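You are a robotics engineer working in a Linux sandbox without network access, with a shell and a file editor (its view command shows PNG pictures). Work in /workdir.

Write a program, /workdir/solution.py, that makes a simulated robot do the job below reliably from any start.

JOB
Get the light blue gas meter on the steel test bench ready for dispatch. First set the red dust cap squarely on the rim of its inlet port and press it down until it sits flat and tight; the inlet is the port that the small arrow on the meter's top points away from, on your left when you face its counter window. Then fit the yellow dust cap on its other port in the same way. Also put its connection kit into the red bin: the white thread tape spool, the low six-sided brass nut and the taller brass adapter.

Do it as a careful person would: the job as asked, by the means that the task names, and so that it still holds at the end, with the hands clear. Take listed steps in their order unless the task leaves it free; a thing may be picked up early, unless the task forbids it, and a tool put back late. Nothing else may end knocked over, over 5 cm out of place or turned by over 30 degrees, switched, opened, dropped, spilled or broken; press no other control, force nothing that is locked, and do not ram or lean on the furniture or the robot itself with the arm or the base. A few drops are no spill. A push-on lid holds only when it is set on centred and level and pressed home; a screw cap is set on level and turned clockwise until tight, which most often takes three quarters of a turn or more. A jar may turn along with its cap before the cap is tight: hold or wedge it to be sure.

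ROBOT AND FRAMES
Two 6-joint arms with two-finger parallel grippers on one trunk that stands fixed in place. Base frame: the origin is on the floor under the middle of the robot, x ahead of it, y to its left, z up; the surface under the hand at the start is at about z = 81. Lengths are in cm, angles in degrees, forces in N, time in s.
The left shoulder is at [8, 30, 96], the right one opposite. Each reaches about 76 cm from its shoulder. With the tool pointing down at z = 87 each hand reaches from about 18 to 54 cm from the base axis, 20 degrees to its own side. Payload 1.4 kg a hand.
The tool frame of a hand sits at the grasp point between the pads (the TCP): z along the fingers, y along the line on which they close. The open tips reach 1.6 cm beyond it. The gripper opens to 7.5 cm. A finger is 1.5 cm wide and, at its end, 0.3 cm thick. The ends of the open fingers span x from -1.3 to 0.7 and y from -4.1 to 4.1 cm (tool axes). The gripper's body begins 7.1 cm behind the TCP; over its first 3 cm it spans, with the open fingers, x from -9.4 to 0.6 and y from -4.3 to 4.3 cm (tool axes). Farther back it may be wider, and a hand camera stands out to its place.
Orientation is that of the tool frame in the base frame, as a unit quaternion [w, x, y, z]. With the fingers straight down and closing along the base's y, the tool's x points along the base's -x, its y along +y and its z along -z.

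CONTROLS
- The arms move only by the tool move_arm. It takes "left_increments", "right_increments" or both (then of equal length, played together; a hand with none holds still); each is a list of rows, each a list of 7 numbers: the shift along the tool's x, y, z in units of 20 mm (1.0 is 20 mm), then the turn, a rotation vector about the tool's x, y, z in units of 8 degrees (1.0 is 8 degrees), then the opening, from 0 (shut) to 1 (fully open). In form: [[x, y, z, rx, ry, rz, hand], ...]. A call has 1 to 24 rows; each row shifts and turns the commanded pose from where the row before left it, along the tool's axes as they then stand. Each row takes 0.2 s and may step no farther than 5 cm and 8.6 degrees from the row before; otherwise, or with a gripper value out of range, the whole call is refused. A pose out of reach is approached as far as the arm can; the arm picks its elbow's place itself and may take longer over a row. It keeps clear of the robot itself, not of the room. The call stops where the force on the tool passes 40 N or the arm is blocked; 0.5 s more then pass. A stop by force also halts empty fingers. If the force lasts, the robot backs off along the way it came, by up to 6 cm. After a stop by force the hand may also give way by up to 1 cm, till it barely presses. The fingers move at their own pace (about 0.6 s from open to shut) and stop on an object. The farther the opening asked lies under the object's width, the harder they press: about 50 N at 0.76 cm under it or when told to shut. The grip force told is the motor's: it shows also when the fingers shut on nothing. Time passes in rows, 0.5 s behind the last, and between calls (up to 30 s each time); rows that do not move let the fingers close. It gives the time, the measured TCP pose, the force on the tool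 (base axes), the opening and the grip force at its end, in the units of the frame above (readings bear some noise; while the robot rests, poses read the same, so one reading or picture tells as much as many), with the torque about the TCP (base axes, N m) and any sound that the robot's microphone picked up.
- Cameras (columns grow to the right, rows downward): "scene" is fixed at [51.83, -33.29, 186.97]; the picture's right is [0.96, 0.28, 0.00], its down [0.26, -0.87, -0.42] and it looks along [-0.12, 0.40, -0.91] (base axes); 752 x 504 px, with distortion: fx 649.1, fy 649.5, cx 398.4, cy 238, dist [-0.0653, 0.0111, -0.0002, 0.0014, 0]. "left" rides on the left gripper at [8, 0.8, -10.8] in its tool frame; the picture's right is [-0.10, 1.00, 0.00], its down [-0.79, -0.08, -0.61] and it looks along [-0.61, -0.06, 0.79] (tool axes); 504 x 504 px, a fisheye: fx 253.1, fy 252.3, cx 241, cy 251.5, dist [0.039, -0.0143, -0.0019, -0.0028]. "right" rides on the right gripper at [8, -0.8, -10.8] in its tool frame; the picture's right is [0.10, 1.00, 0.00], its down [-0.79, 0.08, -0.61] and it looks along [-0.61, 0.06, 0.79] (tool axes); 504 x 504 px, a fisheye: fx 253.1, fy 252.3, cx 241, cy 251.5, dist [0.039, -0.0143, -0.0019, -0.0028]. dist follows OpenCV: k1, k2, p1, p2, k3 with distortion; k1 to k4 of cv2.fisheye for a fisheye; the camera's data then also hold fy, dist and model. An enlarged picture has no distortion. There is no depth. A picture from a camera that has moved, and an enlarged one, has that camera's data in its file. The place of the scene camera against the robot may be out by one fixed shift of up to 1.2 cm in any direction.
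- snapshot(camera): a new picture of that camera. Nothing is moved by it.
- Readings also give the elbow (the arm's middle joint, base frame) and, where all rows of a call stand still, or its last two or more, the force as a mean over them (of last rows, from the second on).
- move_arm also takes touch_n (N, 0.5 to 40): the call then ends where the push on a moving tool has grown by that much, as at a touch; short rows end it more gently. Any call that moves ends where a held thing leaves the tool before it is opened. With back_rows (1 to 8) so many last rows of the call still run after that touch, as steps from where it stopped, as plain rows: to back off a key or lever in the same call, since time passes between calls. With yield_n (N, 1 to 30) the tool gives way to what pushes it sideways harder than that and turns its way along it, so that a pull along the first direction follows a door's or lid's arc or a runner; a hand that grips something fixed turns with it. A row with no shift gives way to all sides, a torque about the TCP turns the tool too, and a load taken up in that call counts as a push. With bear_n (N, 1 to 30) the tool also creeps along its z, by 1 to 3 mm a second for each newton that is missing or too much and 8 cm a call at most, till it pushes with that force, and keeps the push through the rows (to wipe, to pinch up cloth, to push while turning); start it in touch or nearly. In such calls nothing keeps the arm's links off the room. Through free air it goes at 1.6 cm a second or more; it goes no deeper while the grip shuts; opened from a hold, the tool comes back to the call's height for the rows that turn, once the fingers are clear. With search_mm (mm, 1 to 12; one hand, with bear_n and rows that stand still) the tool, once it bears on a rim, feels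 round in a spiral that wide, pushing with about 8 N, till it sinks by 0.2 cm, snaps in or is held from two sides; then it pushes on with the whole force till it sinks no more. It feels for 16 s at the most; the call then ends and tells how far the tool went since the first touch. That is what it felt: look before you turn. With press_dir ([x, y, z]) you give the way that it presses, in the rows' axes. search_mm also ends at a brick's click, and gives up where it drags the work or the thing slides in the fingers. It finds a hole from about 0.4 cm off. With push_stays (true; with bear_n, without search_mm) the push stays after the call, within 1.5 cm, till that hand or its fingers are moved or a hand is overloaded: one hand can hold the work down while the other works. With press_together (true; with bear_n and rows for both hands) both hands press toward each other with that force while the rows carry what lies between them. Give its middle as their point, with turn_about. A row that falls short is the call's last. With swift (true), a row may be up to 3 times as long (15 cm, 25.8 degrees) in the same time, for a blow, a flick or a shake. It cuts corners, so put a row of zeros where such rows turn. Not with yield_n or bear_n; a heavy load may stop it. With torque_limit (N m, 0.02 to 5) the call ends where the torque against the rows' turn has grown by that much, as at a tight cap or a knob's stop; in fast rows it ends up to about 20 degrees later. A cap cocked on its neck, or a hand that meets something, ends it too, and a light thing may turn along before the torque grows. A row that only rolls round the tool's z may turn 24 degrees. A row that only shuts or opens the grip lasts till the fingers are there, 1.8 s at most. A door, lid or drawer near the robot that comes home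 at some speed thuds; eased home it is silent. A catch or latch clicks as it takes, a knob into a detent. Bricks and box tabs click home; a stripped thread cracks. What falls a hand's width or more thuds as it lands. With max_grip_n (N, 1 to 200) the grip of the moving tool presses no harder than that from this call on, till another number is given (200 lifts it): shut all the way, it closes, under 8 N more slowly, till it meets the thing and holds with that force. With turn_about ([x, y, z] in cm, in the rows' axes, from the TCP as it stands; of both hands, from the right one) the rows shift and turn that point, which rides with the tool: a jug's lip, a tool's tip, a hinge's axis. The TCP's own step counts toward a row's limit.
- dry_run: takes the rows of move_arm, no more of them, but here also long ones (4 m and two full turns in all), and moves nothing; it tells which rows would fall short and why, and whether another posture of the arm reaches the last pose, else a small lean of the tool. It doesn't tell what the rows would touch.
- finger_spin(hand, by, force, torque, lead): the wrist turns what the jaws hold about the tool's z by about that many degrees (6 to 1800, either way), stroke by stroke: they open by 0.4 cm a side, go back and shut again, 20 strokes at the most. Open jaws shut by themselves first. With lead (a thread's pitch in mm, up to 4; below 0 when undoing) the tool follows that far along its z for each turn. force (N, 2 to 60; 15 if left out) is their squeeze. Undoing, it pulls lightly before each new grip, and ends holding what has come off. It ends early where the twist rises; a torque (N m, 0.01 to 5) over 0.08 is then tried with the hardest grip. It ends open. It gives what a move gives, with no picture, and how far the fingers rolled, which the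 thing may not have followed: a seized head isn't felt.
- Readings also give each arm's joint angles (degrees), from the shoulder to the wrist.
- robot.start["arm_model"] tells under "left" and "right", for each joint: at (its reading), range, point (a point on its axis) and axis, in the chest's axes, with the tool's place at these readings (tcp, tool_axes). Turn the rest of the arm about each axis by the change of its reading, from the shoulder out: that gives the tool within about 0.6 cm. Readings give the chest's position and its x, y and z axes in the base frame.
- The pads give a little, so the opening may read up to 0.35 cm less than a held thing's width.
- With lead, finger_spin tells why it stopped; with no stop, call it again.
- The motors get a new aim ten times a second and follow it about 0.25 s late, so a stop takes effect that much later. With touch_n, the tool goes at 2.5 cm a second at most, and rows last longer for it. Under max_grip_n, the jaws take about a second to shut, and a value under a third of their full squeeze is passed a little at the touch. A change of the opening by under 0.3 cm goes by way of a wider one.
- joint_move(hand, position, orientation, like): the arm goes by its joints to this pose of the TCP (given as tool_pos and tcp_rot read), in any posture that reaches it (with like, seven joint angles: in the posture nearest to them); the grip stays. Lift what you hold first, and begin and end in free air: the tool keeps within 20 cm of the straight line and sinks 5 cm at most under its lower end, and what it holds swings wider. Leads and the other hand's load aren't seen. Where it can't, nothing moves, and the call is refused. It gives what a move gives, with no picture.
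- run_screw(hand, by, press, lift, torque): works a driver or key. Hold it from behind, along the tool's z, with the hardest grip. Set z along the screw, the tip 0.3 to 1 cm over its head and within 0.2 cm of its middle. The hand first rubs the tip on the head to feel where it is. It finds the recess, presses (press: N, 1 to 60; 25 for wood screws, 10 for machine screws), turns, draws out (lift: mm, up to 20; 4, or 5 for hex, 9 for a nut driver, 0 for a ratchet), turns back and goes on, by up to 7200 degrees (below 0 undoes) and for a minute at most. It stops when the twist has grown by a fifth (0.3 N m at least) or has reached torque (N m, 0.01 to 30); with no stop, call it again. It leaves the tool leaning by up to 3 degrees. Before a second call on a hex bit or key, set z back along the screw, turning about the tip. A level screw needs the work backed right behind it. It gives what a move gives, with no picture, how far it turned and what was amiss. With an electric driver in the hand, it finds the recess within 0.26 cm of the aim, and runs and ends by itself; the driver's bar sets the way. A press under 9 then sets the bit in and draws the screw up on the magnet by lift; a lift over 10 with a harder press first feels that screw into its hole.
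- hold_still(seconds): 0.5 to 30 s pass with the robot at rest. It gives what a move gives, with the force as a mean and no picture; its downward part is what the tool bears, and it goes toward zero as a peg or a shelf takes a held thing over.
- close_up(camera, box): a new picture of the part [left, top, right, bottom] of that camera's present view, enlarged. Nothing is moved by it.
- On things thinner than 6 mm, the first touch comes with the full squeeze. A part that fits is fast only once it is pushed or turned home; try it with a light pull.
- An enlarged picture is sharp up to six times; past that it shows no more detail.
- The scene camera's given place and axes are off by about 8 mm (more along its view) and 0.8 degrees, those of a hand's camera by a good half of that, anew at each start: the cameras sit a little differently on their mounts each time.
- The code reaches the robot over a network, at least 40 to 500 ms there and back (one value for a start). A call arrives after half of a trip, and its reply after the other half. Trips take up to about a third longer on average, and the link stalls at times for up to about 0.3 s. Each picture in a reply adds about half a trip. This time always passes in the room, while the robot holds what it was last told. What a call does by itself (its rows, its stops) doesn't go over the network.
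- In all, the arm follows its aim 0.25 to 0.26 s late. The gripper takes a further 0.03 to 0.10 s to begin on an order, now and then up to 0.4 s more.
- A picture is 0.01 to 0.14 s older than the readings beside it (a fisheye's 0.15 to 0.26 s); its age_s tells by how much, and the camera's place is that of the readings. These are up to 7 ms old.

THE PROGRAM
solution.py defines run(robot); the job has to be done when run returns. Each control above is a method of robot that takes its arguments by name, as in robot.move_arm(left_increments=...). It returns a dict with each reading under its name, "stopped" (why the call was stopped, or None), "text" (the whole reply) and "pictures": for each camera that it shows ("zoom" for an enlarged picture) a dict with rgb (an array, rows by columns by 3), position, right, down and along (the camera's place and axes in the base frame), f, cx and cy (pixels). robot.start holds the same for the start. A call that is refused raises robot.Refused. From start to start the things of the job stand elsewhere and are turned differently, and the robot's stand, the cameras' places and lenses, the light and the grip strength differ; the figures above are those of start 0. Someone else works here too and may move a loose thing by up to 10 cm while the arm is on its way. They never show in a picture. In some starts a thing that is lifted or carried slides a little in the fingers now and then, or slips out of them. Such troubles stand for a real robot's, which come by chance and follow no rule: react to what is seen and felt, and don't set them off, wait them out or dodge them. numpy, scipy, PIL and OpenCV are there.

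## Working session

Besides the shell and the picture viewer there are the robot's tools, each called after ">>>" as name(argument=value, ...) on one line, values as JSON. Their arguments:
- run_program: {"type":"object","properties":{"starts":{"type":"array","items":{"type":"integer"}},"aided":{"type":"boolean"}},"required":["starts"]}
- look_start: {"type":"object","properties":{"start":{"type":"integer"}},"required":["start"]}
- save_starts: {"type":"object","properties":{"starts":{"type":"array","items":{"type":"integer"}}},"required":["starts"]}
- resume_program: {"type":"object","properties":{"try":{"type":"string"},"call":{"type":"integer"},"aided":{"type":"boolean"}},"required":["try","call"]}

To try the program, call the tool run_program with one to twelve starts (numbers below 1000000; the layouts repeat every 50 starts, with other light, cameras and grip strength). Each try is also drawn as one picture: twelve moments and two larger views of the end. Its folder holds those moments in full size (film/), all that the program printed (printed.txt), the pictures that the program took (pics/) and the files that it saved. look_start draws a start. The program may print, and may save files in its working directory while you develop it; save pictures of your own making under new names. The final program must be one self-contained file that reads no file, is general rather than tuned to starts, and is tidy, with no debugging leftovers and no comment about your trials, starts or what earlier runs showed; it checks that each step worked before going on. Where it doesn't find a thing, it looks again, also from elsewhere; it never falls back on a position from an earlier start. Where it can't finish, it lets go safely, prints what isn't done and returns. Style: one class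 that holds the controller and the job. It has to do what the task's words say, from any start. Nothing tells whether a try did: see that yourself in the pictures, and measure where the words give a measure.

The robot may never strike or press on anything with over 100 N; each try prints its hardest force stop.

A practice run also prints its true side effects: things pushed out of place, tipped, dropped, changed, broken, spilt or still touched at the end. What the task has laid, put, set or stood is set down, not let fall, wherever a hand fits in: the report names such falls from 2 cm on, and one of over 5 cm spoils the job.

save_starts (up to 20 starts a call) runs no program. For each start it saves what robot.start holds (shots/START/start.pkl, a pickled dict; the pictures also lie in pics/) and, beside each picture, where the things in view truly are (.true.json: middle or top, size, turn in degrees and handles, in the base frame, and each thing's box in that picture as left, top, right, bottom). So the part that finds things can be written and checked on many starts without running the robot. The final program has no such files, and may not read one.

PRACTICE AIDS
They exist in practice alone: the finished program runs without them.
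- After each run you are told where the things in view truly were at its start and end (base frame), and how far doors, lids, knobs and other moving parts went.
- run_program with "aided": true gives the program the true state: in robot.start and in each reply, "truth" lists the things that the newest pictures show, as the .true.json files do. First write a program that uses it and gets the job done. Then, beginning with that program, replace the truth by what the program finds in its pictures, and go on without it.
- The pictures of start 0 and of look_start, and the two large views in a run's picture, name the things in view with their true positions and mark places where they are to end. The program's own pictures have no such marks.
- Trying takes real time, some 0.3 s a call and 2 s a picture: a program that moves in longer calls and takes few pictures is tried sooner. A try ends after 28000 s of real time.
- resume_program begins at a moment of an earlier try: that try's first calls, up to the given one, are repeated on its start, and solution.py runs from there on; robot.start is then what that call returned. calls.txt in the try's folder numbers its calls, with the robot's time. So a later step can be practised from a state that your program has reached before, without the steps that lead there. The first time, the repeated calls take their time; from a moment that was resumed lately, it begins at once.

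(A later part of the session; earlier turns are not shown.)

```bash
cd /workdir && python dev/audit.py 037; grep -n "slipped" -B25 -A30 runs/037_start74/log.txt | cut -c1-200
```

```text
127 caps {'in': (np.float64(108.6), 0, 76), 'out': (np.float64(108.5), 0, 161)} snaps 2 seat looks [1, 5] press [1, 1] (['r', 'l'], ['54', '93']) surveys 1 [] 
177 caps {'in': (np.float64(108.6), 0, 95), 'out': (np.float64(108.5), 0, 164)} snaps 2 seat looks [2, 2] press [1, 1] (['r', 'l'], ['54', '89']) surveys 1 [] 
24 caps {'in': (np.float64(108.5), 0, 99), 'out': (np.float64(108.5), 0, 150)} snaps 2 seat looks [3, 1] press [1, 1] (['r', 'r'], ['74', '45']) surveys 1 [] 
27 caps {'in': (np.float64(108.6), 0, 116), 'out': (np.float64(108.6), 0, 199)} snaps 2 seat looks [1, 4] press [1, 1] (['r', 'l'], ['48', '85']) surveys 1 ['meter [-2.9 -1.   0. ] calls 60-74'] 
3 caps {'in': (np.float64(108.6), 0, 81), 'out': (np.float64(108.5), 0, 123)} snaps 2 seat looks [1, 2] press [1, 1] (['r', 'r'], ['54', '44']) surveys 1 [] 
74 caps {'in': (np.float64(108.5), 0, 105), 'out': (np.float64(108.6), 0, 153)} snaps 2 seat looks [2, 1] press [1, 1] (['r', 'r'], ['75', '45']) surveys 2 [] 
284-[231 462]   fit#69 bin hand [64.1 30.6 81.5] y1 ln [-1.  3.] sup 0.65 t0.96 err [ 0.1 -0.   0.5] ty0 tt0
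285-[231 462]      lip 0.47
286-[232 462]   fit#70 nut hand [66.7 28.5 82.7] y53 ln [1. 1.] sup 0.68 t0.64 err [ 0.7 -0.2 -0.2] ty113 tt0
287-[232 462]      skew [ 2.4 -0.4  0.8] -> [66.57 28.78 82.64]
288-[232 462] == stow adapter
289-[232 462] == locate bin left
290-[233 466] travel l at [57.5 30.3 99.3] tilt 26 hd 0 op 4.64
291-[234 466]   fit#71 bin hand [63.1 30.4 81.9] y1 ln [-1.  1.] sup 0.57 t0.75 err [-0.9 -0.2  0.9] ty0 tt0
292-[234 466]   fit#72 bin hand [63.9 30.8 81.4] y1 ln [-2.  2.] sup 0.63 t0.97 err [-0.1  0.2  0.4] ty0 tt0
293-[234 466]      lip 0.45
294-[234 466] == locate adapter
295-[235 472] travel l at [61.1 52.7 94.8] tilt 41 hd 22 op 4.64
296-[236 472]   fit#73 adapter hand [66.9 55.7 81.2] y12 ln [-1. -0.] sup 0.77 t0.96 err [-0.2 -0.3  0.2] ty-48 tt0
297-[236 472]      skew [ 2.5 -0.4  0.1] -> [66.95 55.66 81.15]
298-[236 472] == pick left adapter
299-[236 472] == watch_meter left
300-[236 472]   best adapter score 2.00 [66.35 55.44 85.45] [-0.28 -0.11  1.  ]
301-[237 479] travel l at [64.4 54.6 92.3] tilt 45 hd 20 op 4.82
302-[238 479]   fit#74 adapter hand [67.  55.6 81.1] y12 ln [ 0. -0.] sup 0.73 t0.95 err [-0.1 -0.4  0.1] ty-48 tt0
303-[238 479]      skew [ 2.5 -0.6  0.1] -> [67.   55.59 81.16]
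304-[238 479] == watch_meter left
305-[238 479]   best adapter score 2.00 [66.41 55.38 85.45] [-0.28 -0.11  1.  ]
306-[242 486]   creep 4 l at [65.5 55.2 88.6] tilt 45 hd 20 op 4.82 miss [-0.03  0.16  0.15] lead [-0.1  0.2 -0.9 -0.2 -0.2 -0.4]
307-[248 493]   creep 6 l at [66.3 55.2 85. ] tilt 44 hd 20 op 4.82 miss [-0.14 -0.14 -0.49] lead [ 0.2  0.9 -0.2  0.1  0.4 -0.4]
308-[249 495] fingers l at [66.2 55.3 85. ] tilt 44 hd 20 op 1.99
309:adapter: the adapter slipped out of the fingers
310-[250 497] == get_clear left
311-[251 499] fingers l at [64.7 54.5 90.2] tilt 44 hd 20 op 1.53
312-[252 502]   creep 1 l at [63.2 53.7 95.5] tilt 44 hd 20 op 1.53 miss [ 0.22 -0.12 -0.72] lead [-0.  -0.7 -0.4  0.4  0.1 -0.1]
313-[252 502] == get_clear right
314-[252 502] == stow adapter
315-[252 502] == locate bin left
316-[253 505] travel l at [57.2 30.3 99. ] tilt 26 hd 1 op 1.53
317-[254 505]   fit#75 bin hand [64.  30.5 81.5] y1 ln [-1.  3.] sup 0.66 t0.97 err [-0.  -0.1  0.5] ty0 tt0
318-[254 505]      lip 0.50
319-[254 505] == survey adapter
320-[256 515] travel l at [23.2 47.  99. ] tilt 2 hd 45 op 1.53
321-[258 515]   fit#76 adapter scene [66.4 54.6 82.8] y14 ln [0. 0.] sup 0.85 t1.00 err [ 0.6 -1.1  1.8] ty-46 tt0
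322-[258 515]   fit#77 adapter UPSIDE scene [66.4 54.7 82.6] y14 ln [ 0. -0.] sup 0.49 t0.99 err [ 0.6 -1.   1.6] ty-46 tt0
323-[258 515]   fit#78 yellow cap scene [66.5 54.8 81.7] y0 ln [0. 0.] sup 0.35 t0.50 
324-[258 515]   fit#79 nut scene [66.3 54.7 82.6] y14 ln [0. 0.] sup 0.43 t0.69 err [ 0.3 26.  -0.3] ty113 tt0
325-[258 515]   fit#80 adapter SIDE scene [66.5 54.3 81.6] y-91 ln [-0.  0.] sup 0.24 t0.82 err [ 0.7 -1.4  0.6] ty-46 tt0
326-[258 515] == locate adapter
327-[260 528] travel l at [61.7 52.9 96.8] tilt 41 hd 23 op 1.53
328-[261 528]   fit#81 adapter hand [65.9 55.1 81.2] y14 ln [-0.  0.] sup 0.79 t0.96 err [ 0.1 -0.6  0.2] ty-46 tt0
329-[261 528]   fit#82 adapter UPSIDE hand [66.2 55.2 80.7] y14 ln [ 1. -1.] sup 0.47 t0.79 err [ 0.4 -0.5 -0.3] ty-46 tt0
330-[261 528]   fit#83 adapter UPSIDE hand [66.3 55.2 80.6] y14 ln [ 1. -2.] sup 0.47 t0.79 err [ 0.5 -0.5 -0.4] ty-46 tt0
331-[261 528]   fit#84 yellow cap hand [67.2 55.6 80.5] y-0 ln [-2.  1.] sup 0.44 t0.71 
332-[261 528]   fit#85 yellow cap hand [67.3 55.7 80.4] y-2 ln [-3.  1.] sup 0.41 t0.72 
333-[261 528]   fit#86 nut hand [67.1 55.5 80.7] y14 ln [-1.  1.] sup 0.47 t0.79 err [ 1.1 26.8 -2.2] ty113 tt0
334-[261 528]   fit#87 nut hand [67.  55.5 80.8] y14 ln [-1.  1.] sup 0.45 t0.79 err [ 1.  26.8 -2.1] ty113 tt0
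335-[261 528]   fit#88 adapter SIDE hand [65.1 54.9 81.9] y-165 ln [ 1. -2.] sup 0.28 t0.82 err [-0.7 -0.8  0.9] ty-46 tt0
336-[261 528]      skew [ 2.5 -0.5  0.1] -> [65.87 55.09 81.22]
337-[261 528] == pick left adapter
338-[261 528] == watch_meter left
339-[261 528]   best adapter score 2.00 [65.3  54.88 85.54] [-0.28 -0.11  1.  ]
```

```bash
cd /workdir && grep -n "missed" -B25 -A40 runs/037_start3/log.txt | cut -c1-200
```

```text
262-[207 374]   fit#73 bin hand [61.9 25.7 81.2] y1 ln [-2.  2.] sup 0.70 t0.96 err [-0.   0.7  0.2] ty0 tt0
263-[207 374]      lip 0.36
264-[208 374]   fit#74 nut hand [63.3 23.8 82.5] y0 ln [-0.  0.] sup 0.67 t0.67 err [ 0.4  0.5 -0.4] ty-59 tt0
265-[208 374]      skew [-2.9 -0.4  1.3] -> [63.23 23.73 82.48]
266-[208 374] == stow adapter
267-[208 374] == locate bin left
268-[209 378] travel l at [54.9 24.9 99.3] tilt 26 hd -4 op 4.65
269-[210 378]   fit#75 bin hand [61.8 25.6 81.2] y0 ln [-2.  2.] sup 0.65 t0.97 err [-0.1  0.6  0.2] ty0 tt0
270-[210 378]   fit#76 bin hand [61.8 25.7 81.2] y1 ln [-2.  2.] sup 0.69 t0.96 err [-0.1  0.7  0.2] ty0 tt0
271-[210 378]      lip 0.37
272-[210 378] == locate adapter
273-[211 385] travel l at [43.7 45.5 94.8] tilt 26 hd 24 op 4.65
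274-[212 385]   fit#77 adapter hand [47.2 48.8 81.1] y4 ln [-0. -1.] sup 0.84 t0.97 err [-0.   0.1  0.1] ty-55 tt0
275-[212 385]      skew [-2.4 -0.6  1.3] -> [47.26 48.71 81.14]
276-[212 385] == pick left adapter
277-[212 385] == watch_meter left
278-[212 385]   best adapter score 2.00 [46.86 48.48 85.56] [0. 0. 1.]
279-[213 391] travel l at [46.7 48.  92.2] tilt 27 hd 30 op 4.83
280-[214 391]   fit#78 adapter hand [47.1 48.9 81.1] y4 ln [-0. -1.] sup 0.80 t0.97 err [-0.1  0.2  0.1] ty-55 tt0
281-[214 391]      skew [-2.  -0.9  1. ] -> [47.21 48.83 81.13]
282-[214 391] == watch_meter left
283-[214 391]   best adapter score 2.00 [46.82 48.6  85.55] [0. 0. 1.]
284-[216 395]   creep 2 l at [46.8 48.7 88.5] tilt 28 hd 30 op 4.83 miss [ 0.01  0.14 -0.04] lead [-0.1  1.1  0.5 -0.2  0.4 -0.5]
285-[218 397]   creep 2 l at [46.8 48.6 85.6] tilt 27 hd 30 op 4.83 miss [0.01 0.   0.05] lead [-0.1 -0.1  0.7 -0.2  0.4 -0.3]
286-[219 399] fingers l at [46.8 48.6 85.5] tilt 27 hd 30 op 0.02
287:adapter: the fingers missed the adapter
288-[219 399] == get_clear left
289-[220 401] fingers l at [46.7 48.6 85.5] tilt 27 hd 30 op 1.47
290-[221 403]   creep 1 l at [46.5 48.5 91.1] tilt 27 hd 30 op 1.47 miss [-0.19 -0.09 -0.39] lead [-0.  -0.1 -0.6  0.4  0.5 -0.3]
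291-[221 403] == get_clear right
292-[221 403] == stow adapter
293-[221 403] == locate bin left
294-[222 408] travel l at [ 54.8  25.5 100.5] tilt 27 hd -4 op 1.47
295-[223 408]   fit#79 bin hand [62.  24.8 81.2] y-1 ln [1. 2.] sup 0.67 t0.99 err [ 0.1 -0.2  0.2] ty0 tt0
296-[223 408]      lip 0.46
297-[223 408] == locate adapter
298-[224 414] travel l at [43.8 46.1 94.8] tilt 26 hd 24 op 1.47
299-[225 414]   fit#80 adapter hand [48.9 45.9 77.8] y47 ln [1. 0.] sup 0.11 t0.12 err [ 1.3  3.5 -3.2] ty-65 tt0
300-[225 414]   fit#81 adapter UPSIDE hand [48.9 44.8 79.7] y-2 ln [-1. -0.] sup 0.08 t0.44 err [ 1.3  2.4 -1.3] ty-65 tt0
301-[225 414]   fit#82 adapter SIDE hand [49.2 44.4 77.4] y110 ln [-0. -1.] sup 0.17 t0.43 err [ 1.6  2.  -3.6] ty-65 tt0
302-[227 414]   fit#83 adapter hand [47.6 42.5 81.2] y-5 ln [-0. -0.] sup 0.85 t0.96 err [0.  0.1 0.2] ty-65 tt0
303-[227 414]   fit#84 adapter UPSIDE hand [48.6 42.4 79.8] y53 ln [-1. -1.] sup 0.36 t0.90 err [ 1.   0.  -1.2] ty-65 tt0
304-[227 414]   fit#85 adapter UPSIDE hand [48.8 42.3 79.6] y52 ln [3. 1.] sup 0.39 t0.93 err [ 1.2 -0.1 -1.4] ty-65 tt0
305-[227 414]   fit#86 adapter SIDE hand [48.5 42.5 80.5] y-0 ln [-0. -0.] sup 0.27 t0.89 err [ 0.9  0.1 -0.5] ty-65 tt0
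306-[227 414]      skew [-1.9 -0.9  1. ] -> [47.63 42.45 81.16]
307-[228 414]   fit#87 adapter hand [47.6 42.5 81.2] y-5 ln [-0. -0.] sup 0.85 t0.96 err [0.  0.1 0.2] ty-65 tt0
308-[228 414]   fit#88 adapter UPSIDE hand [47.9 42.5 80.6] y55 ln [-1. -2.] sup 0.51 t0.85 err [ 0.3  0.1 -0.4] ty-65 tt0
309-[228 414]   fit#89 adapter UPSIDE hand [47.9 42.5 80.6] y55 ln [-0. -2.] sup 0.51 t0.85 err [ 0.3  0.1 -0.4] ty-65 tt0
310-[228 414]   fit#90 yellow cap hand [49.2 42.5 81. ] y0 ln [0. 2.] sup 0.32 t0.62 
311-[228 414]   fit#91 nut hand [48.6 42.5 80.6] y54 ln [-1.  0.] sup 0.44 t0.72 err [-14.3  19.2  -2.3] ty-59 tt0
312-[228 414]   fit#92 nut hand [49.7 42.5 79.5] y54 ln [1. 1.] sup 0.46 t0.86 err [-13.2  19.2  -3.4] ty-59 tt0
313-[228 414]   fit#93 adapter SIDE hand [48.3 42.5 80.8] y7 ln [ 0. -1.] sup 0.30 t0.86 err [ 0.7  0.1 -0.2] ty-65 tt0
314-[228 414]      skew [-1.8 -0.9  1. ] -> [47.62 42.43 81.19]
315-[228 414] == pick left adapter
316-[228 414] == watch_meter left
317-[228 414]   best adapter score 2.00 [47.19 42.27 85.61] [0. 0. 1.]
318-[229 454] travel l at [47.1 42.4 92.7] tilt 28 hd 20 op 4.8
319-[230 454]   fit#94 adapter hand [47.7 42.3 81. ] y-6 ln [ 0. -0.] sup 0.85 t0.97 err [ 0.1 -0.1  0. ] ty-65 tt0
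320-[230 454]      skew [-1.9 -0.9  1.1] -> [47.68 42.33 81.02]
321-[230 454] == watch_meter left
322-[230 454]   best adapter score 2.00 [47.25 42.17 85.44] [0. 0. 1.]
323-[231 457]   creep 1 l at [47.4 42.  88.5] tilt 28 hd 20 op 4.8 miss [ 0.1  -0.16  0.05] lead [ 0.4  1.3  0.6 -0.8  0.9 -0.2]
324-[233 459]   creep 2 l at [47.3 42.1 85.3] tilt 28 hd 20 op 4.8 miss [ 0.01 -0.03 -0.1 ] lead [ 0.3 -0.  -0.1 -0.   0.7 -0.4]
325-[234 461] fingers l at [47.2 42.1 85.4] tilt 27 hd 20 op 2.1
326-[235 463]   creep 1 l at [46.9 42.  90.8] tilt 27 hd 20 op 2.1 miss [-0.29 -0.11 -0.51] lead [ 0.3 -0.3 -0.7 -0.   0.6 -0.3]
327-[235 463] == locate bin left
```

```bash
cd /workdir && cat src/d_models.py | head -120; grep -n "PAD\b\|TIP_CORNER" src/f_arm.py
```

```text
def shape(parts, colour, spacing, half, height, period=0, support=0.45, tint=0.3, grip=None):
    """A thing's model. It looks the same when turned by period; 0 stands for round.

    To count as seen, it needs this share of its outline on edges of a picture (support) and this much of its
    colour along them (tint). Rotation and shift lead from its resting frame to its parts.
    """
    return SimpleNamespace(parts=parts, colour=colour, spacing=spacing, half=half, height=height, period=period,
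                           support=support, tint=tint, grip=grip, rotation=np.eye(3), shift=np.zeros(3))


def upside_down(model, grip):
    return SimpleNamespace(**vars(model) | dict(grip=grip, rotation=turn(0, 180), shift=UP * model.height))


def on_side(model, radius, period=360):
    """The model lying along x on a side that is a radius from its axis; it is best gripped across that axis."""
    half = max(model.half[0], model.height / 2)
    return SimpleNamespace(**vars(model) | dict(
        half=(half + 0.3,) * 2, height=2 * radius, period=period, tint=0.65, grip=Grip(2 * half, radius - 1.2, 180),
        rotation=turn(2, 90) @ turn(0, 90), shift=np.array([-model.height / 2, 0, radius])))


def port_part(x, threaded=False):
    """A port from the meter's top to its rim: blue boss and neck, then the steel thread."""
    crests = [ring for z in np.linspace(1.88, 3.35, 7) for ring in ((1.48, z - 0.08), (1.66, z))]
    profile = [(0, 0), (2.39, 0), (2.06, 0.61), (1.7, 0.82), (1.7, 1.67), *(crests if threaded else []),
               (1.61, 3.5), (1.21, 3.5), (1.21, 2.0)]
    return part(polygon(14, 90), np.array(profile) * 0.98, coloured=slice(4), at=(x, 0))


def cap_part(z=0.0, **options):
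    profile = [(0, SKIRT), (1.78, SKIRT), (1.78, 0), (2.15, 0), (2.15, 1.43), (2.1, 1.55), (1.98, 1.6), (0, 1.6)]
    return part(polygon(48), np.array(profile) + [0, z], **options)


def bin_part():
    """A tapered tray with rounded corners, whose wall is cut down to a lip at the -y end."""
    side = np.array([(4.6, -7.9), (4.7, -7.9), (5.2, -7.9), (5.54, -7.76), (5.68, -7.4),
                     (5.68, 7.4), (5.54, 7.76), (5.2, 7.9)])
    corners = np.vstack([side, side[::-1] * [-1, 1]])
    return part(corners, [(0, 0), (0.957, 0), (1, 8), (0.955, 8), (0.912, BIN_FLOOR), (0, BIN_FLOOR)],
                ceiling=np.where(np.abs(corners[:, 0]) < 4.65, 4.45, 8))


def meter_shape(capped):
    """The meter is known by its two ports, with the caps that are on them."""
    parts = [port_part(x) for x in PORTS.values()]
    parts += [cap_part(RIM - SKIRT, coloured=slice(0), at=(PORTS[port], 0)) for port in capped]
    return shape(parts, 'blue', 0.35, (10, 7), 3.5, 360 if len(capped) == 1 else 180, support=0.55, tint=0.6)


SHAPES = {
    'red cap': shape([cap_part()], 'red', 0.2, (2.15, 2.15), 1.6, grip=Grip(4.3, 0.2, 0)),
    'yellow cap': shape([cap_part()], 'yellow', 0.2, (2.15, 2.15), 1.6, grip=Grip(4.3, 0.2, 0)),
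    'tape': shape([part(polygon(32), [(1.15, 0), (2.68, 0), (2.68, 0.2), (2.4, 0.2), (2.4, 1.3), (2.68, 1.3),
                                      (2.68, 1.5), (1.15, 1.5), (1.15, 0)])],
                  'white', 0.25, (2.7, 2.7), 1.5, grip=Grip(5.4, 0.2, 0)),
    'nut': shape([part(polygon(6, 30), [(1.6, 0), (2.2, 0), (2.2, 1.7), (2.1, 1.8), (1.6, 1.8), (1.6, 0)])],
                 'yellow', 0.2, (2.2, 2.2), 1.8, 60, grip=Grip(3.9, 0.3, 60)),
    'adapter': shape([part(polygon(16), [(0, 1.5), (1.3, 1.5), (1.3, 0), (1.48, 0), (1.48, 1.58), (0, 1.58)]),
                      part(polygon(6, 30), [(0, 1.58), (2.0, 1.58), (2.0, 2.33), (1.8, 2.48), (0, 2.48)]),
                      part(polygon(16), [(0, 2.48), (1.03, 2.48), (1.03, 4.0), (0.8, 4.0), (0.8, 2.48)])],
                     'yellow', 0.2, (2.0, 2.0), 4.0, 60, grip=Grip(2.2, 2.7, 0)),
    'bin': shape([bin_part()], 'red', 0.7, (6, 8), 8, 360, support=0.35),
    'meter': meter_shape([]),
    'port': shape([port_part(0, threaded=True)], 'blue', 0.12, (2.4, 2.4), 3.5, support=0.4, tint=0,
                  grip=Grip(4.3, 1.5, 0)),
}
UPSET_SHAPES = {  # the other ways in which a thing may come to rest
    **{cap: [upside_down(SHAPES[cap], SHAPES[cap].grip), on_side(SHAPES[cap], 2.15)] for cap in CAPS},
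    'tape': [on_side(SHAPES['tape'], 2.7, 180)],
    'nut': [on_side(SHAPES['nut'], 1.9, 180)],
    'adapter': [upside_down(SHAPES['adapter'], Grip(3.0, 2.7, 0)), on_side(SHAPES['adapter'], 1.73)],
}
12:PAD = np.array([-0.1, 0, 0.8])  # the middle of the pads' ends
13:TIP_CORNER = np.array([0.65, 0, 1.6])  # the corner of the fingertips that is lowest when the tool is tilted
```

```bash
cd /workdir && for d in runs/0[23]*; do [ -f $d/log.txt ] || continue; awk -v d=$d '/== pick (left|right) adapter/{f=1} f&&/fingers/{print d, $0; getline; print "      ", substr($0,1,110); f=0}' $d/log.txt; done | cut -c1-150 | paste - - | cut -c1-220
```

```text
runs/022_start10 [340 627] fingers l at [47.7 31.1 86.3] tilt 32 hd 5 op 2.13	       [341 629]   creep 1 l at [47.3 31.1 91.9] tilt 32 hd 5 op 2.13 miss [-0.35  0.03 -0.4 ] lead [ 0.3 -0.7 -0.6 -
runs/022_start15 [234 373] fingers l at [53.4 50.  85.5] tilt 22 hd 30 op 2.0	       [235 375]   creep 1 l at [53.1 50.  91. ] tilt 21 hd 29 op 2.0 miss [-0.28 -0.06 -0.46] lead [ 0.2 -0.8 -1.5  
runs/022_start16 [235 384] fingers l at [58.3 40.1 86.1] tilt 22 hd 15 op 2.08	       [236 386]   creep 1 l at [57.3 39.9 90.3] tilt 20 hd 15 op 2.08 miss [-0.98 -0.14 -1.74] lead [  0.7   4.6 -13
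runs/022_start16 [272 458] fingers l at [48.7 40.2 85.7] tilt 16 hd 15 op 2.12	       [273 460]   creep 1 l at [48.  40.2 91.2] tilt 15 hd 15 op 2.12 miss [-0.76 -0.01 -0.46] lead [ 1.1  1.8 -7.4 
runs/022_start17 [192 346] fingers l at [52.3 42.  86.1] tilt 23 hd 20 op 2.07	       [193 348]   creep 1 l at [52.1 42.  91.2] tilt 21 hd 20 op 2.07 miss [-0.18 -0.07 -0.86] lead [-0.1 -1.3 -0.1 
runs/022_start18 [318 558] fingers l at [48.6 23.7 86.3] tilt 35 hd -5 op 1.95	       [319 560]   creep 1 l at [48.3 23.8 91.7] tilt 34 hd -5 op 1.95 miss [-0.3   0.07 -0.6 ] lead [ 0.6 -1.3 -0.3 
runs/022_start18 [339 612] fingers l at [50.  24.4 91.8] tilt 39 hd -5 op 6.28	       [340 614]   creep 1 l at [50.1 24.4 97.4] tilt 39 hd -5 op 6.28 miss [ 0.03  0.02 -0.37] lead [ 0.3 -1.5  0.4 
runs/022_start18 [351 639] fingers l at [56.5 30.2 86.4] tilt 35 hd 6 op 2.06	       [352 641]   creep 1 l at [56.2 30.2 91.3] tilt 34 hd 5 op 2.05 miss [-0.33 -0.04 -1.09] lead [ 0.4 -1.7 -0.1 -
runs/022_start19 [202 373] fingers l at [47.4 56.2 84.8] tilt 35 hd 30 op 2.1	       [203 376]   creep 1 l at [47.1 56.1 89.9] tilt 34 hd 29 op 2.1 miss [-0.24 -0.13 -0.85] lead [ 0.3 -1.  -0.8  
runs/022_start9 [214 354] fingers l at [56.1 56.6 86. ] tilt 30 hd 25 op 2.07	       [215 356]   creep 1 l at [56.  56.4 92.1] tilt 30 hd 25 op 2.07 miss [-0.1  -0.18  0.08] lead [-0.   0.3 -1.5 
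runs/025_start50 [202 370] fingers l at [51.9 34.  85.3] tilt 25 hd 10 op 1.98	       [203 372]   creep 1 l at [51.6 33.8 90.4] tilt 24 hd 10 op 1.98 miss [-0.28 -0.26 -0.89] lead [-0.  -0.7 -0.5 
runs/025_start51 [200 353] fingers l at [64.4 40.  85. ] tilt 35 hd -10 op 1.99	       [201 355]   creep 1 l at [62.4 40.2 90.5] tilt 33 hd -10 op 1.99 miss [-0.17 -0.11 -0.47] lead [-0.2 -2.1  1.4
runs/025_start52 [383 691] fingers l at [50.8 46.  85.8] tilt 33 hd 15 op 1.98	       [384 693]   creep 1 l at [50.3 45.8 91.3] tilt 32 hd 15 op 1.98 miss [-0.45 -0.15 -0.5 ] lead [-0.  -0.9 -1.4 
runs/025_start53 [242 416] fingers l at [46.7 48.4 85.5] tilt 27 hd 30 op 2.12	       [243 418]   creep 1 l at [46.4 48.2 90.8] tilt 26 hd 30 op 2.12 miss [-0.22 -0.14 -0.75] lead [ 0.1 -1.2 -0.9 
runs/025_start54 [217 380] fingers l at [65.3 38.  85. ] tilt 42 hd 10 op 1.99	       [218 382]   creep 1 l at [65.1 38.  89.8] tilt 41 hd 11 op 1.99 miss [-0.23 -0.05 -1.17] lead [-0.3 -1.4 -1.2 
runs/025_start55 [228 404] fingers l at [67.1 26.4 85.5] tilt 50 hd -45 op 1.97	       [229 406]   creep 1 l at [66.8 26.4 90.6] tilt 49 hd -45 op 1.97 miss [-0.31  0.06 -0.91] lead [ 0.4 -1.3 -0.7
runs/025_start56 [234 436] fingers l at [46.8 48.2 85.9] tilt 27 hd 14 op 2.03	       [235 438]   creep 1 l at [46.4 48.  91.2] tilt 26 hd 14 op 2.03 miss [-0.37 -0.27 -0.68] lead [-0.3 -0.6 -1.5 
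runs/025_start57 [247 445] fingers l at [63.4 42.6 85.9] tilt 35 hd 10 op 2.14	       [248 447]   creep 1 l at [63.2 42.5 91.1] tilt 34 hd 10 op 2.23 miss [-0.26 -0.12 -0.79] lead [-0.  -1.  -0.3 
runs/025_start57 [269 496] fingers l at [63.9 35.9 86.2] tilt 35 hd 0 op 2.91	       [270 498]   creep 1 l at [63.6 36.  91.1] tilt 33 hd 0 op 2.91 miss [-0.32  0.02 -1.06] lead [ 0.3 -1.1 -0.9  
runs/025_start58 [209 387] fingers l at [54.7 36.  85.7] tilt 27 hd 10 op 2.0	       [210 390]   creep 1 l at [54.4 36.1 90.8] tilt 26 hd 10 op 2.0 miss [-0.3   0.05 -0.89] lead [ 0.2 -1.7  0.4 -
runs/025_start60 [223 408] fingers l at [47.6 31.2 86.5] tilt 30 hd -0 op 0.0	       adapter: the fingers missed the adapter
runs/025_start60 [239 442] fingers l at [55.2 32.7 86.4] tilt 30 hd 5 op 2.11	       [240 444]   creep 1 l at [54.7 32.7 91.4] tilt 28 hd 4 op 2.11 miss [-0.48 -0.01 -0.95] lead [ 0.3 -1.  -1.  -
runs/025_start66 [210 454] fingers l at [58.1 40.3 86.2] tilt 32 hd 10 op 2.09	       [211 457]   creep 1 l at [57.8 40.2 91.4] tilt 32 hd 10 op 2.09 miss [-0.22 -0.08 -0.76] lead [-0.2 -1.5 -1.2 
runs/025_start68 [240 474] fingers l at [48.6 24.  86.1] tilt 37 hd -5 op 1.97	       [241 476]   creep 1 l at [48.2 24.2 91.6] tilt 36 hd -4 op 1.97 miss [-0.41  0.18 -0.53] lead [ 0.  -0.8 -0.8 
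runs/026_start0 [114 206] fingers l at [51.7 33.6 84.4] tilt 53 hd 5 op 1.97	       [115 209]   creep 1 l at [51.4 33.5 89.9] tilt 52 hd 5 op 1.97 miss [-0.3  -0.11 -0.52] lead [ 0.2 -1.  -0.4 -
runs/026_start0 [463 1186] fingers l at [45.4 47.1 90.4] tilt 28 hd 10 op 7.5	       [464 1188]   creep 1 l at [45.3 47.2 96. ] tilt 28 hd 10 op 7.5 miss [-0.08  0.1  -0.42] lead [-0.  -0.6 -0.4 
runs/026_start0 [475 1232] fingers l at [46.1 47.3 82.7] tilt 27 hd 0 op 3.9	       [476 1234]   creep 1 l at [46.  47.2 88. ] tilt 26 hd 0 op 3.9 miss [-0.19 -0.11 -0.72] lead [ 0.1 -1.2 -0.1 -
runs/026_start7 [103 171] fingers l at [63.1 42.4 86.1] tilt 52 hd 9 op 2.1	       [104 173]   creep 1 l at [62.3 42.2 90.6] tilt 50 hd 10 op 2.1 miss [-0.85 -0.23 -1.51] lead [ 0.1 -0.6 -1.8  
runs/026_start7 [388 1034] fingers l at [52.5 47.6 89. ] tilt 39 hd 20 op 7.52	       [389 1036]   creep 1 l at [52.6 47.7 94.8] tilt 39 hd 20 op 7.52 miss [ 0.13  0.08 -0.16] lead [-0.  -0.6 -0.3
runs/026_start7 [405 1114] fingers l at [52.8 47.7 83.6] tilt 40 hd 20 op 3.92	       [406 1116]   creep 1 l at [52.5 47.6 88.8] tilt 39 hd 20 op 3.92 miss [-0.26 -0.16 -0.79] lead [-0.3 -1.5  0. 
runs/027_start7 [121 222] fingers l at [63.1 42.5 86. ] tilt 52 hd 10 op 2.12	       [122 224]   creep 1 l at [62.8 42.3 90.6] tilt 51 hd 10 op 2.12 miss [-0.29 -0.21 -1.38] lead [ 0.1 -1.4 -0.9 
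runs/027_start7 [427 1234] fingers l at [53.5 46.9 90.4] tilt 42 hd -54 op 7.46	       [428 1236]   creep 1 l at [53.4 47.  96.2] tilt 42 hd -54 op 7.46 miss [-0.08  0.02 -0.19] lead [-0.1  0.6 -0.
runs/027_start7 [443 1335] fingers l at [53.3 48.  89.7] tilt 42 hd -55 op 7.47	       [444 1337]   creep 1 l at [53.4 48.  94.6] tilt 42 hd -55 op 7.47 miss [ 0.07  0.04 -0.12] lead [-0.1  1.2 -1.
runs/027_start7 [469 1486] fingers l at [53.8 47.2 90.4] tilt 42 hd -55 op 7.5	       [470 1489]   creep 1 l at [53.7 47.2 95.2] tilt 42 hd -55 op 7.5 miss [-0.07 -0.01 -0.19] lead [-0.2  1.  -0.7
runs/027_start7 [495 1638] fingers l at [53.7 47.2 90.5] tilt 42 hd -55 op 7.52	       [496 1641]   creep 1 l at [53.9 47.1 96.5] tilt 42 hd -55 op 7.52 miss [ 0.15 -0.1   0.  ] lead [-0.2  1.2 -0.
runs/027_start7 [529 1860] fingers l at [53.8 47.3 90.7] tilt 42 hd -55 op 7.46	       [530 1862]   creep 1 l at [53.8 47.3 96.5] tilt 42 hd -55 op 7.46 miss [ 0.   -0.02 -0.15] lead [-0.1 -0.5  1.
runs/028_start1 [214 494] fingers l at [64.6 40.2 84.8] tilt 35 hd -10 op 0.0	       adapter: the fingers missed the adapter
runs/028_start1 [232 552] fingers l at [60.1 47.6 84.8] tilt 35 hd 20 op 2.14	       [233 554]   creep 1 l at [59.6 47.4 89.4] tilt 33 hd 20 op 2.14 miss [-0.46 -0.17 -1.33] lead [ 0.1 -1.6 -0.9 
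runs/028_start1 [273 706] fingers l at [55.9 25.8 82. ] tilt 48 hd -0 op 3.9	       [274 708]   creep 1 l at [55.5 25.8 87.1] tilt 46 hd -0 op 3.9 miss [-0.43  0.03 -0.94] lead [ 0.2 -1.  -0.7 -
runs/028_start3 [371 766] fingers l at [46.9 48.5 85.4] tilt 28 hd 30 op 2.11	       --- dropping adapter at [46.58 48.31 88.23]
runs/028_start3 [395 826] fingers l at [46.5 48.4 85.5] tilt 27 hd 30 op 2.09	       [396 828]   creep 1 l at [46.2 48.3 90.8] tilt 27 hd 30 op 2.09 miss [-0.26 -0.15 -0.63] lead [-0.3 -0.8 -1.  
runs/028_start8 [408 912] fingers l at [54.6 36.  85.9] tilt 32 hd 5 op 1.98	       [409 915]   creep 1 l at [54.3 36.1 91. ] tilt 31 hd 5 op 1.98 miss [-0.28  0.06 -0.89] lead [-0.2 -1.2 -1.   
runs/029_start102 [241 389] fingers l at [50.5 45.6 91.7] tilt 32 hd 15 op 6.35	       [242 391]   creep 1 l at [50.6 45.7 97.4] tilt 32 hd 15 op 6.35 miss [ 0.19  0.06 -0.23] lead [-0.3 -1.3 -0.5 
runs/029_start102 [256 438] fingers l at [48.5 36.4 85.7] tilt 33 hd 0 op 2.09	       [257 440]   creep 1 l at [48.2 36.4 91.3] tilt 32 hd 1 op 2.09 miss [-0.29  0.03 -0.48] lead [ 0.1 -1.3 -0.4 -
runs/029_start104 [198 361] fingers l at [65.5 38.3 85.4] tilt 37 hd -15 op 2.11	       [199 363]   creep 1 l at [63.4 38.8 90.4] tilt 36 hd -15 op 2.11 miss [-0.46 -0.02 -0.96] lead [-0.5  0.8 -4.9
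runs/029_start105 [224 385] fingers l at [67.4 26.3 86.1] tilt 36 hd -20 op 2.14	       [225 387]   creep 1 l at [65.6 26.8 91.4] tilt 35 hd -20 op 2.14 miss [-0.1  -0.09 -0.64] lead [-0.1 -1.5 -0.1
runs/029_start106 [235 447] fingers l at [47.  48.4 85.9] tilt 27 hd 15 op 2.09	       [236 449]   creep 1 l at [46.5 48.2 91.2] tilt 26 hd 15 op 2.09 miss [-0.49 -0.2  -0.7 ] lead [-0.1 -0.6 -1.6 
runs/029_start109 [204 395] fingers l at [56.4 56.5 85.9] tilt 32 hd 30 op 2.12	       [205 397]   creep 1 l at [56.1 56.3 91.1] tilt 31 hd 30 op 2.12 miss [-0.23 -0.18 -0.81] lead [ 0.2 -1.6  0.7 
runs/029_start111 [213 417] fingers l at [50.6 40.  84.4] tilt 37 hd 10 op 2.11	       [214 419]   creep 1 l at [50.2 40.1 89.6] tilt 36 hd 10 op 2.11 miss [-0.41  0.03 -0.74] lead [ 0.2 -0.6 -1.2 
runs/029_start112 [204 407] fingers l at [52.3 41.2 85.8] tilt 28 hd 10 op 2.12	       [205 410]   creep 1 l at [51.8 41.2 91.1] tilt 26 hd 10 op 2.12 miss [-0.49 -0.02 -0.77] lead [ 0.  -0.6 -1.1 
runs/029_start113 [230 499] fingers l at [51.8 51.9 85.9] tilt 25 hd 35 op 2.01	       [231 502]   creep 1 l at [51.6 51.6 91.1] tilt 25 hd 35 op 2.01 miss [-0.13 -0.23 -0.73] lead [ 0.1 -0.7 -1.2 
runs/029_start114 [219 434] fingers l at [46.3 44.2 86.2] tilt 20 hd 20 op 2.13	       [220 436]   creep 1 l at [45.9 44.2 91.4] tilt 19 hd 20 op 2.13 miss [-0.35 -0.03 -0.77] lead [ 0.3 -1.7 -0.4 
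runs/029_start115 [227 388] fingers l at [53.3 49.7 85.2] tilt 22 hd 25 op 2.03	       [228 390]   creep 1 l at [53.1 49.5 90.3] tilt 21 hd 25 op 2.03 miss [-0.28 -0.22 -0.97] lead [ 0.3 -0.9 -1.6 
runs/029_start117 [204 420] fingers l at [52.4 42.2 86.1] tilt 23 hd 15 op 2.02	       [205 422]   creep 1 l at [52.2 42.2 91.5] tilt 22 hd 16 op 2.02 miss [-0.22  0.08 -0.61] lead [-0.  -1.4  0.2 
runs/029_start119 [213 467] fingers l at [47.6 56.  84.8] tilt 35 hd 30 op 2.1	       [214 469]   creep 1 l at [47.3 55.8 90.3] tilt 34 hd 30 op 2.1 miss [-0.28 -0.18 -0.49] lead [ 0.2 -1.2 -0.8 -
runs/030_start150 [219 364] fingers l at [51.9 34.  85.2] tilt 25 hd 5 op 1.98	       [220 366]   creep 1 l at [51.6 34.  90.6] tilt 24 hd 5 op 1.98 miss [-0.34 -0.05 -0.59] lead [-0.1 -1.1 -0.1 -
runs/030_start151 [218 484] fingers l at [64.7 39.9 84.8] tilt 35 hd -5 op 1.98	       [219 486]   creep 1 l at [62.7 40.  90.2] tilt 34 hd -5 op 1.98 miss [-0.19 -0.08 -0.66] lead [-0.4 -2.5  1.5 
runs/030_start153 [216 404] fingers l at [46.7 48.6 85.4] tilt 27 hd 30 op 2.11	       [217 406]   creep 1 l at [46.4 48.4 90.8] tilt 26 hd 30 op 2.11 miss [-0.27 -0.18 -0.63] lead [-0.4 -0.9 -0.9 
runs/030_start157 [211 367] fingers l at [63.6 42.5 86.4] tilt 41 hd 10 op 2.09	       [212 369]   creep 1 l at [63.2 42.4 91. ] tilt 39 hd 10 op 2.09 miss [-0.37 -0.1  -1.39] lead [ 0.1 -0.1 -2.8 
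runs/030_start158 [204 372] fingers l at [54.4 36.2 85.7] tilt 32 hd 11 op 0.04	       adapter: the fingers missed the adapter
runs/030_start158 [217 410] fingers l at [61.3 31.9 85.8] tilt 32 hd 5 op 2.03	       [218 412]   creep 1 l at [61.  31.9 90.9] tilt 31 hd 5 op 2.03 miss [-0.35  0.   -0.98] lead [ 0.2 -1.3 -0.2 -
runs/030_start160 [229 426] fingers l at [47.6 30.8 86.4] tilt 30 hd 5 op 2.11	       [230 428]   creep 1 l at [47.2 30.8 91.6] tilt 29 hd 5 op 2.11 miss [-0.45 -0.03 -0.71] lead [ 0.2 -0.9 -0.8  
runs/030_start166 [212 417] fingers l at [58.2 40.2 86. ] tilt 20 hd 15 op 2.13	       [213 420]   creep 1 l at [57.9 40.1 91.7] tilt 19 hd 15 op 2.13 miss [-0.25 -0.06 -0.3 ] lead [-0.2  1.4 -1.8 
runs/030_start168 [228 380] fingers l at [48.6 23.8 86.2] tilt 43 hd -5 op 1.99	       [229 382]   creep 1 l at [48.2 23.9 91.4] tilt 41 hd -5 op 1.99 miss [-0.4   0.07 -0.79] lead [ 0.2 -0.8 -0.9 
runs/032_start20 [231 440] fingers l at [56.4 48.7 85.9] tilt 20 hd 15 op 0.01	       adapter: the fingers missed the adapter
runs/032_start20 [248 501] fingers l at [53.5 38.8 86.1] tilt 20 hd 5 op 2.12	       [249 503]   creep 1 l at [53.4 38.8 91.6] tilt 20 hd 5 op 2.12 miss [-0.07 -0.04 -0.53] lead [ 0.2 -0.8 -0.4 -
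runs/032_start24 [225 425] fingers l at [66.5 55.2 85.2] tilt 45 hd 21 op 1.98	       [226 428]   creep 1 l at [64.6 54.3 89.4] tilt 44 hd 20 op 1.98 miss [-0.28 -0.23 -1.81] lead [-0.1 -0.9 -1.7 
runs/032_start27 [332 664] fingers l at [58.2 46.9 85.2] tilt 43 hd 15 op 2.16	       [333 666]   creep 1 l at [57.8 46.8 89.9] tilt 41 hd 15 op 2.16 miss [-0.4  -0.04 -1.26] lead [-0.  -1.5 -0.5 
runs/033_start127 [274 770] fingers l at [58.1 46.8 85.1] tilt 42 hd 10 op 2.12	       [275 772]   creep 1 l at [57.8 46.8 89.9] tilt 41 hd 10 op 2.12 miss [-0.31  0.   -1.15] lead [-0.  -1.4 -0.4 
runs/033_start20 [222 420] fingers l at [56.3 48.5 86. ] tilt 33 hd 15 op 0.02	       adapter: the fingers missed the adapter
runs/033_start20 [236 470] fingers l at [50.3 46.9 86. ] tilt 33 hd 15 op 2.11	       [237 472]   creep 1 l at [50.2 46.8 91.2] tilt 31 hd 15 op 2.11 miss [-0.11 -0.12 -0.76] lead [ 0.1 -0.9 -0.6 
runs/033_start27 [310 826] fingers l at [58.1 46.5 90.5] tilt 41 hd 15 op 6.33	       [311 828]   creep 1 l at [58.1 46.5 96.3] tilt 41 hd 15 op 6.33 miss [-0.01  0.02 -0.25] lead [-0.1 -1.2 -0.2 
runs/033_start27 [323 876] fingers l at [52.6 47.2 85. ] tilt 43 hd 15 op 2.08	       [324 878]   creep 1 l at [52.3 47.  90.1] tilt 41 hd 15 op 2.08 miss [-0.39 -0.18 -0.87] lead [-0.  -1.5 -0.3 
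runs/033_start77 [273 839] fingers l at [58.3 46.7 85.1] tilt 43 hd 15 op 2.14	       [274 841]   creep 1 l at [57.9 46.6 90. ] tilt 41 hd 15 op 2.14 miss [-0.4  -0.1  -1.16] lead [-0.1 -1.  -1.4 
runs/034_start127 [234 501] fingers l at [58.2 46.7 85.3] tilt 43 hd 15 op 2.11	       [235 503]   creep 1 l at [57.8 46.6 90.2] tilt 41 hd 15 op 2.11 miss [-0.32 -0.14 -1.04] lead [ 0.1 -0.9 -0.9 
runs/034_start77 [212 445] fingers l at [58.3 47.1 85.1] tilt 43 hd 10 op 2.14	       [213 447]   creep 1 l at [58.  47.1 89.8] tilt 41 hd 11 op 2.14 miss [-0.3  -0.04 -1.26] lead [-0.3 -1.3 -1.1 
runs/036_start0 [259 496] fingers l at [51.9 33.9 85.2] tilt 25 hd 10 op 2.03	       [260 498]   creep 1 l at [51.6 33.8 90.8] tilt 24 hd 10 op 2.03 miss [-0.34 -0.11 -0.4 ] lead [ 0.4 -0.8 -0.7 
runs/036_start127 [347 636] fingers l at [58.2 46.8 85.4] tilt 43 hd 10 op 2.11	       [348 638]   creep 1 l at [57.9 46.7 90.4] tilt 42 hd 10 op 2.11 miss [-0.32 -0.14 -0.92] lead [ 0.  -0.9 -0.9 
runs/036_start2 [215 391] fingers l at [50.7 45.8 85.7] tilt 33 hd 15 op 2.02	       [216 393]   creep 1 l at [50.5 45.8 90.8] tilt 31 hd 15 op 2.02 miss [-0.22 -0.02 -0.87] lead [-0.2 -1.2 -0.3 
runs/036_start24 [254 495] fingers l at [66.5 55.3 85.6] tilt 47 hd 20 op 1.94	       [255 497]   creep 1 l at [64.6 54.4 90.8] tilt 46 hd 20 op 1.94 miss [-0.22 -0.16 -0.81] lead [ 0.  -1.4 -0.  
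runs/036_start27 [312 562] fingers l at [58.2 47.  84.9] tilt 50 hd 15 op 2.12	       [313 564]   creep 1 l at [57.7 46.8 89.8] tilt 49 hd 15 op 2.12 miss [-0.52 -0.15 -1.1 ] lead [-0.2 -1.3 -0.4 
runs/036_start70 [227 394] fingers l at [56.9 48.7 86. ] tilt 20 hd 15 op 2.05	       [228 397]   creep 1 l at [56.9 48.8 91.8] tilt 21 hd 16 op 2.05 miss [ 0.05  0.09 -0.22] lead [-0.1  0.3 -0.3 
runs/036_start77 [266 547] fingers l at [58.2 46.9 84.9] tilt 42 hd 10 op 2.12	       [267 549]   creep 1 l at [57.8 46.8 89.9] tilt 41 hd 10 op 2.12 miss [-0.46 -0.13 -1.01] lead [ 0.2 -0.7 -1.1 
runs/036_start77 [291 626] fingers l at [54.5 44.3 82.8] tilt 38 hd -15 op 3.93	       [292 628]   creep 1 l at [54.  44.1 87.8] tilt 37 hd -16 op 3.93 miss [-0.44 -0.25 -0.96] lead [-0.2 -0.9 -0.8
runs/037_start127 [253 429] fingers l at [58.2 46.6 85.1] tilt 45 hd 15 op 2.11	       [254 431]   creep 1 l at [57.6 46.4 90.5] tilt 44 hd 15 op 2.11 miss [-0.51 -0.22 -0.63] lead [ 0.  -0.4 -1.6 
runs/037_start177 [247 457] fingers l at [58.2 46.7 85.1] tilt 42 hd 15 op 2.12	       [248 459]   creep 1 l at [57.8 46.6 89.8] tilt 41 hd 15 op 2.12 miss [-0.38 -0.11 -1.25] lead [ 0.1 -1.4 -0.5 
runs/037_start24 [233 445] fingers l at [66.6 55.4 85.4] tilt 48 hd 20 op 1.97	       [234 447]   creep 1 l at [64.9 54.7 90.4] tilt 47 hd 20 op 1.97 miss [-0.09 -0.03 -0.97] lead [ 0.2 -1.8  0.7 
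runs/037_start27 [284 492] fingers l at [58.2 46.8 85. ] tilt 42 hd 14 op 2.11	       [285 494]   creep 1 l at [57.9 46.7 90. ] tilt 41 hd 14 op 2.11 miss [-0.33 -0.1  -1.05] lead [ 0.1 -1.5 -0.5 
runs/037_start3 [219 399] fingers l at [46.8 48.6 85.5] tilt 27 hd 30 op 0.02	       adapter: the fingers missed the adapter
runs/037_start3 [234 461] fingers l at [47.2 42.1 85.4] tilt 27 hd 20 op 2.1	       [235 463]   creep 1 l at [46.9 42.  90.8] tilt 27 hd 20 op 2.1 miss [-0.29 -0.11 -0.51] lead [ 0.3 -0.3 -0.7 -
runs/037_start74 [249 495] fingers l at [66.2 55.3 85. ] tilt 44 hd 20 op 1.99	       adapter: the adapter slipped out of the fingers
runs/037_start74 [271 562] fingers l at [65.1 55.3 85.6] tilt 42 hd 20 op 1.98	       [272 564]   creep 1 l at [63.  54.7 90. ] tilt 40 hd 21 op 1.98 miss [-0.44  0.07 -1.52] lead [-0.2 -1.8  0.5 
```

```bash
cd /workdir && ls runs/037_start74 runs/037_start74/film | head -40; sed -n 245,256p runs/037_start74/calls.txt | cut -c1-300; for r in 034_start127 036_start77 025_start57; do echo $r; grep -n "slipped" -B8 -A3 runs/$r/log.txt | cut -c1-170; done
```

```text
runs/037_start74:
calls.txt
film
film.png
log.pkl
log.txt
pics
printed.txt
servo.pkl
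solution.py

runs/037_start74/film:
00_0s.png
01_23s.png
02_50s.png
03_90s.png
04_115s.png
05_148s.png
06_189s.png
07_235s.png
08_293s.png
09_413s.png
10_512s.png
11_609s.png
245 489.9 s move_arm
246 490.9 s move_arm
247 492.0 s move_arm
248 493.0 s move_arm
249 494.9 s move_arm
250 497.4 s move_arm
251 499.3 s move_arm
252 501.6 s move_arm
253 504.9 s move_arm
254 505.2 s close_up
255 511.7 s move_arm
256 514.6 s move_arm
034_start127
323-[227 492]      skew [ 3.2 -2.2 -0.4] -> [58.67 46.97 80.94]
324-[227 492]   best adapter score 1.99 [58.08 46.81 85.26] [0. 0. 1.]
325-[229 496]   creep 2 l at [58.  46.8 88.2] tilt 43 hd 15 op 4.81 miss [-0.03 -0.05 -0.04] lead [-0.2  1.3 -0.2 -0.9 -0.8 -0.1]
326-[233 500]   creep 4 l at [58.1 46.8 85.2] tilt 43 hd 15 op 4.81 miss [ 0.04 -0.04 -0.01] lead [ 0.2 -0.1 -0.5 -0.8 -0.4  0.2]
327-[234 501] fingers l at [58.2 46.7 85.3] tilt 43 hd 15 op 2.11
328-[235 503]   creep 1 l at [57.8 46.6 90.2] tilt 41 hd 15 op 2.11 miss [-0.32 -0.14 -1.04] lead [ 0.1 -0.9 -0.9 -0.8 -0.4  0.2]
329-[235 503] == locate bin left
330-      heard: thud, thud
331:adapter: the adapter slipped out of the fingers
332-[236 506] == get_clear left
333-[237 508] fingers l at [ 61.5  37.2 100.4] tilt 45 hd 7 op 1.51
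334-[238 510]   creep 1 l at [ 60.  37. 106.] tilt 45 hd 8 op 1.51 miss [ 0.26  0.08 -0.38] lead [ 0.3 -0.4 -1.   0.3 -0.2  0.1]
036_start77
329-[262 539]      skew [ 3.5 -0.9  0. ] -> [58.84 47.04 80.72]
330-[262 539] == watch_meter left
331-[262 539]   best adapter score 1.99 [58.23 46.93 85.04] [0. 0. 1.]
332-[263 542]   creep 1 l at [58.2 47.  88.3] tilt 43 hd 10 op 4.85 miss [-0.03  0.06  0.26] lead [ 0.1  1.2 -0.2 -0.  -0.2 -0.2]
333-[265 545]   creep 2 l at [58.2 46.9 84.9] tilt 42 hd 10 op 4.85 miss [ 0.02 -0.05 -0.12] lead [ 0.2  1.   0.2 -0.1  0.1  0.2]
334-[266 547] fingers l at [58.2 46.9 84.9] tilt 42 hd 10 op 2.12
335-[267 549]   creep 1 l at [57.8 46.8 89.9] tilt 41 hd 10 op 2.12 miss [-0.46 -0.13 -1.01] lead [ 0.2 -0.7 -1.1  0.2 -0.   0.1]
336-[267 549] == locate bin left
337:adapter: the adapter slipped out of the fingers
338-[268 552] == get_clear left
339-[269 554] fingers l at [61.7 39.9 96.8] tilt 45 hd 4 op 1.47
340-[270 557]   creep 1 l at [ 61.8  39.8 102.4] tilt 45 hd 4 op 1.47 miss [ 0.05 -0.09 -0.42] lead [ 0.1  1.1 -1.3  1.  -0.1  0.2]
025_start57
304-[243 437]   fit#68 adapter hand [64.  42.8 81.8] y49 ln [-0. -0.] sup 0.77 err [-0.1  0.2  0.8] ty-40 tt0
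305-[243 437]      skew [ 2.4  2.9 -0.7] -> [63.99 42.8  81.75]
306-[243 437]   best adapter score 2.00 [63.46 42.7  86.13] [0. 0. 1.]
307-[244 441]   creep 1 l at [63.4 42.7 88.8] tilt 35 hd 10 op 4.79 miss [-0.08  0.02 -0.3 ] lead [-0.2  0.6 -0.1 -0.1 -0.3 -0.4]
308-[246 443]   creep 2 l at [63.4 42.7 86. ] tilt 35 hd 10 op 4.79 miss [-0.03 -0.04 -0.15] lead [ 0.   1.  -0.2 -0.   0.1 -0.1]
309-[247 445] fingers l at [63.4 42.6 85.9] tilt 35 hd 10 op 2.14
310-[248 447]   creep 1 l at [63.2 42.5 91.1] tilt 34 hd 10 op 2.23 miss [-0.26 -0.12 -0.79] lead [-0.  -1.  -0.3 -0.5  0.2 -0. ]
311-[248 447] == locate bin left
312:adapter: the adapter slipped out of the fingers
313-[249 448] == get_clear
314-[250 450] fingers l at [63.7 40.8 92. ] tilt 35 hd 8 op 1.48
315-[251 452]   creep 1 l at [62.  41.  97.2] tilt 34 hd 9 op 1.48 miss [ 0.06  0.49 -0.78] lead [ 0.2 -0.9 -0.9  0.8  0.1 -0.1]
```

```bash
cd /workdir && grep -l "slipped" runs/*/log.txt runs/*/printed.txt 2>/dev/null | xargs grep -h -c slipped | wc -l; grep "slipped" runs/*/log.txt runs/031*/printed.txt | cut -c1-140; cat runs/031*/printed.txt | sort | uniq -c
```

```text
14
runs/025_start57/log.txt:adapter: the adapter slipped out of the fingers
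runs/028_start1/log.txt:red cap: the red cap slipped out of the fingers
runs/028_start1/log.txt:tape: the tape slipped out of the fingers
runs/028_start1/log.txt:adapter: the adapter slipped out of the fingers
runs/028_start3/log.txt:red cap: the red cap slipped out of the fingers
runs/028_start3/log.txt:yellow cap: the yellow cap slipped out of the fingers
runs/028_start3/log.txt:tape: the tape slipped out of the fingers
runs/028_start3/log.txt:nut: the nut slipped out of the fingers
runs/028_start3/log.txt:adapter: the adapter slipped out of the fingers
runs/028_start8/log.txt:red cap: the red cap slipped out of the fingers
runs/028_start8/log.txt:yellow cap: the yellow cap slipped out of the fingers
runs/028_start8/log.txt:tape: the tape slipped out of the fingers
runs/028_start8/log.txt:nut: the nut slipped out of the fingers
runs/028_start8/log.txt:adapter: the adapter slipped out of the fingers
runs/034_start127/log.txt:adapter: the adapter slipped out of the fingers
runs/036_start77/log.txt:adapter: the adapter slipped out of the fingers
runs/037_start74/log.txt:adapter: the adapter slipped out of the fingers
      1 Not done: the red cap is not on the inlet; the yellow cap is not on the outlet
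      1 Not done: the yellow cap is not on the outlet
     10 The meter is capped and its kit is in the bin.
      2 red cap: the meter is nowhere to be seen
      5 red cap: the red cap is no longer where it was
      5 yellow cap: there is no room for the hand at the outlet
```

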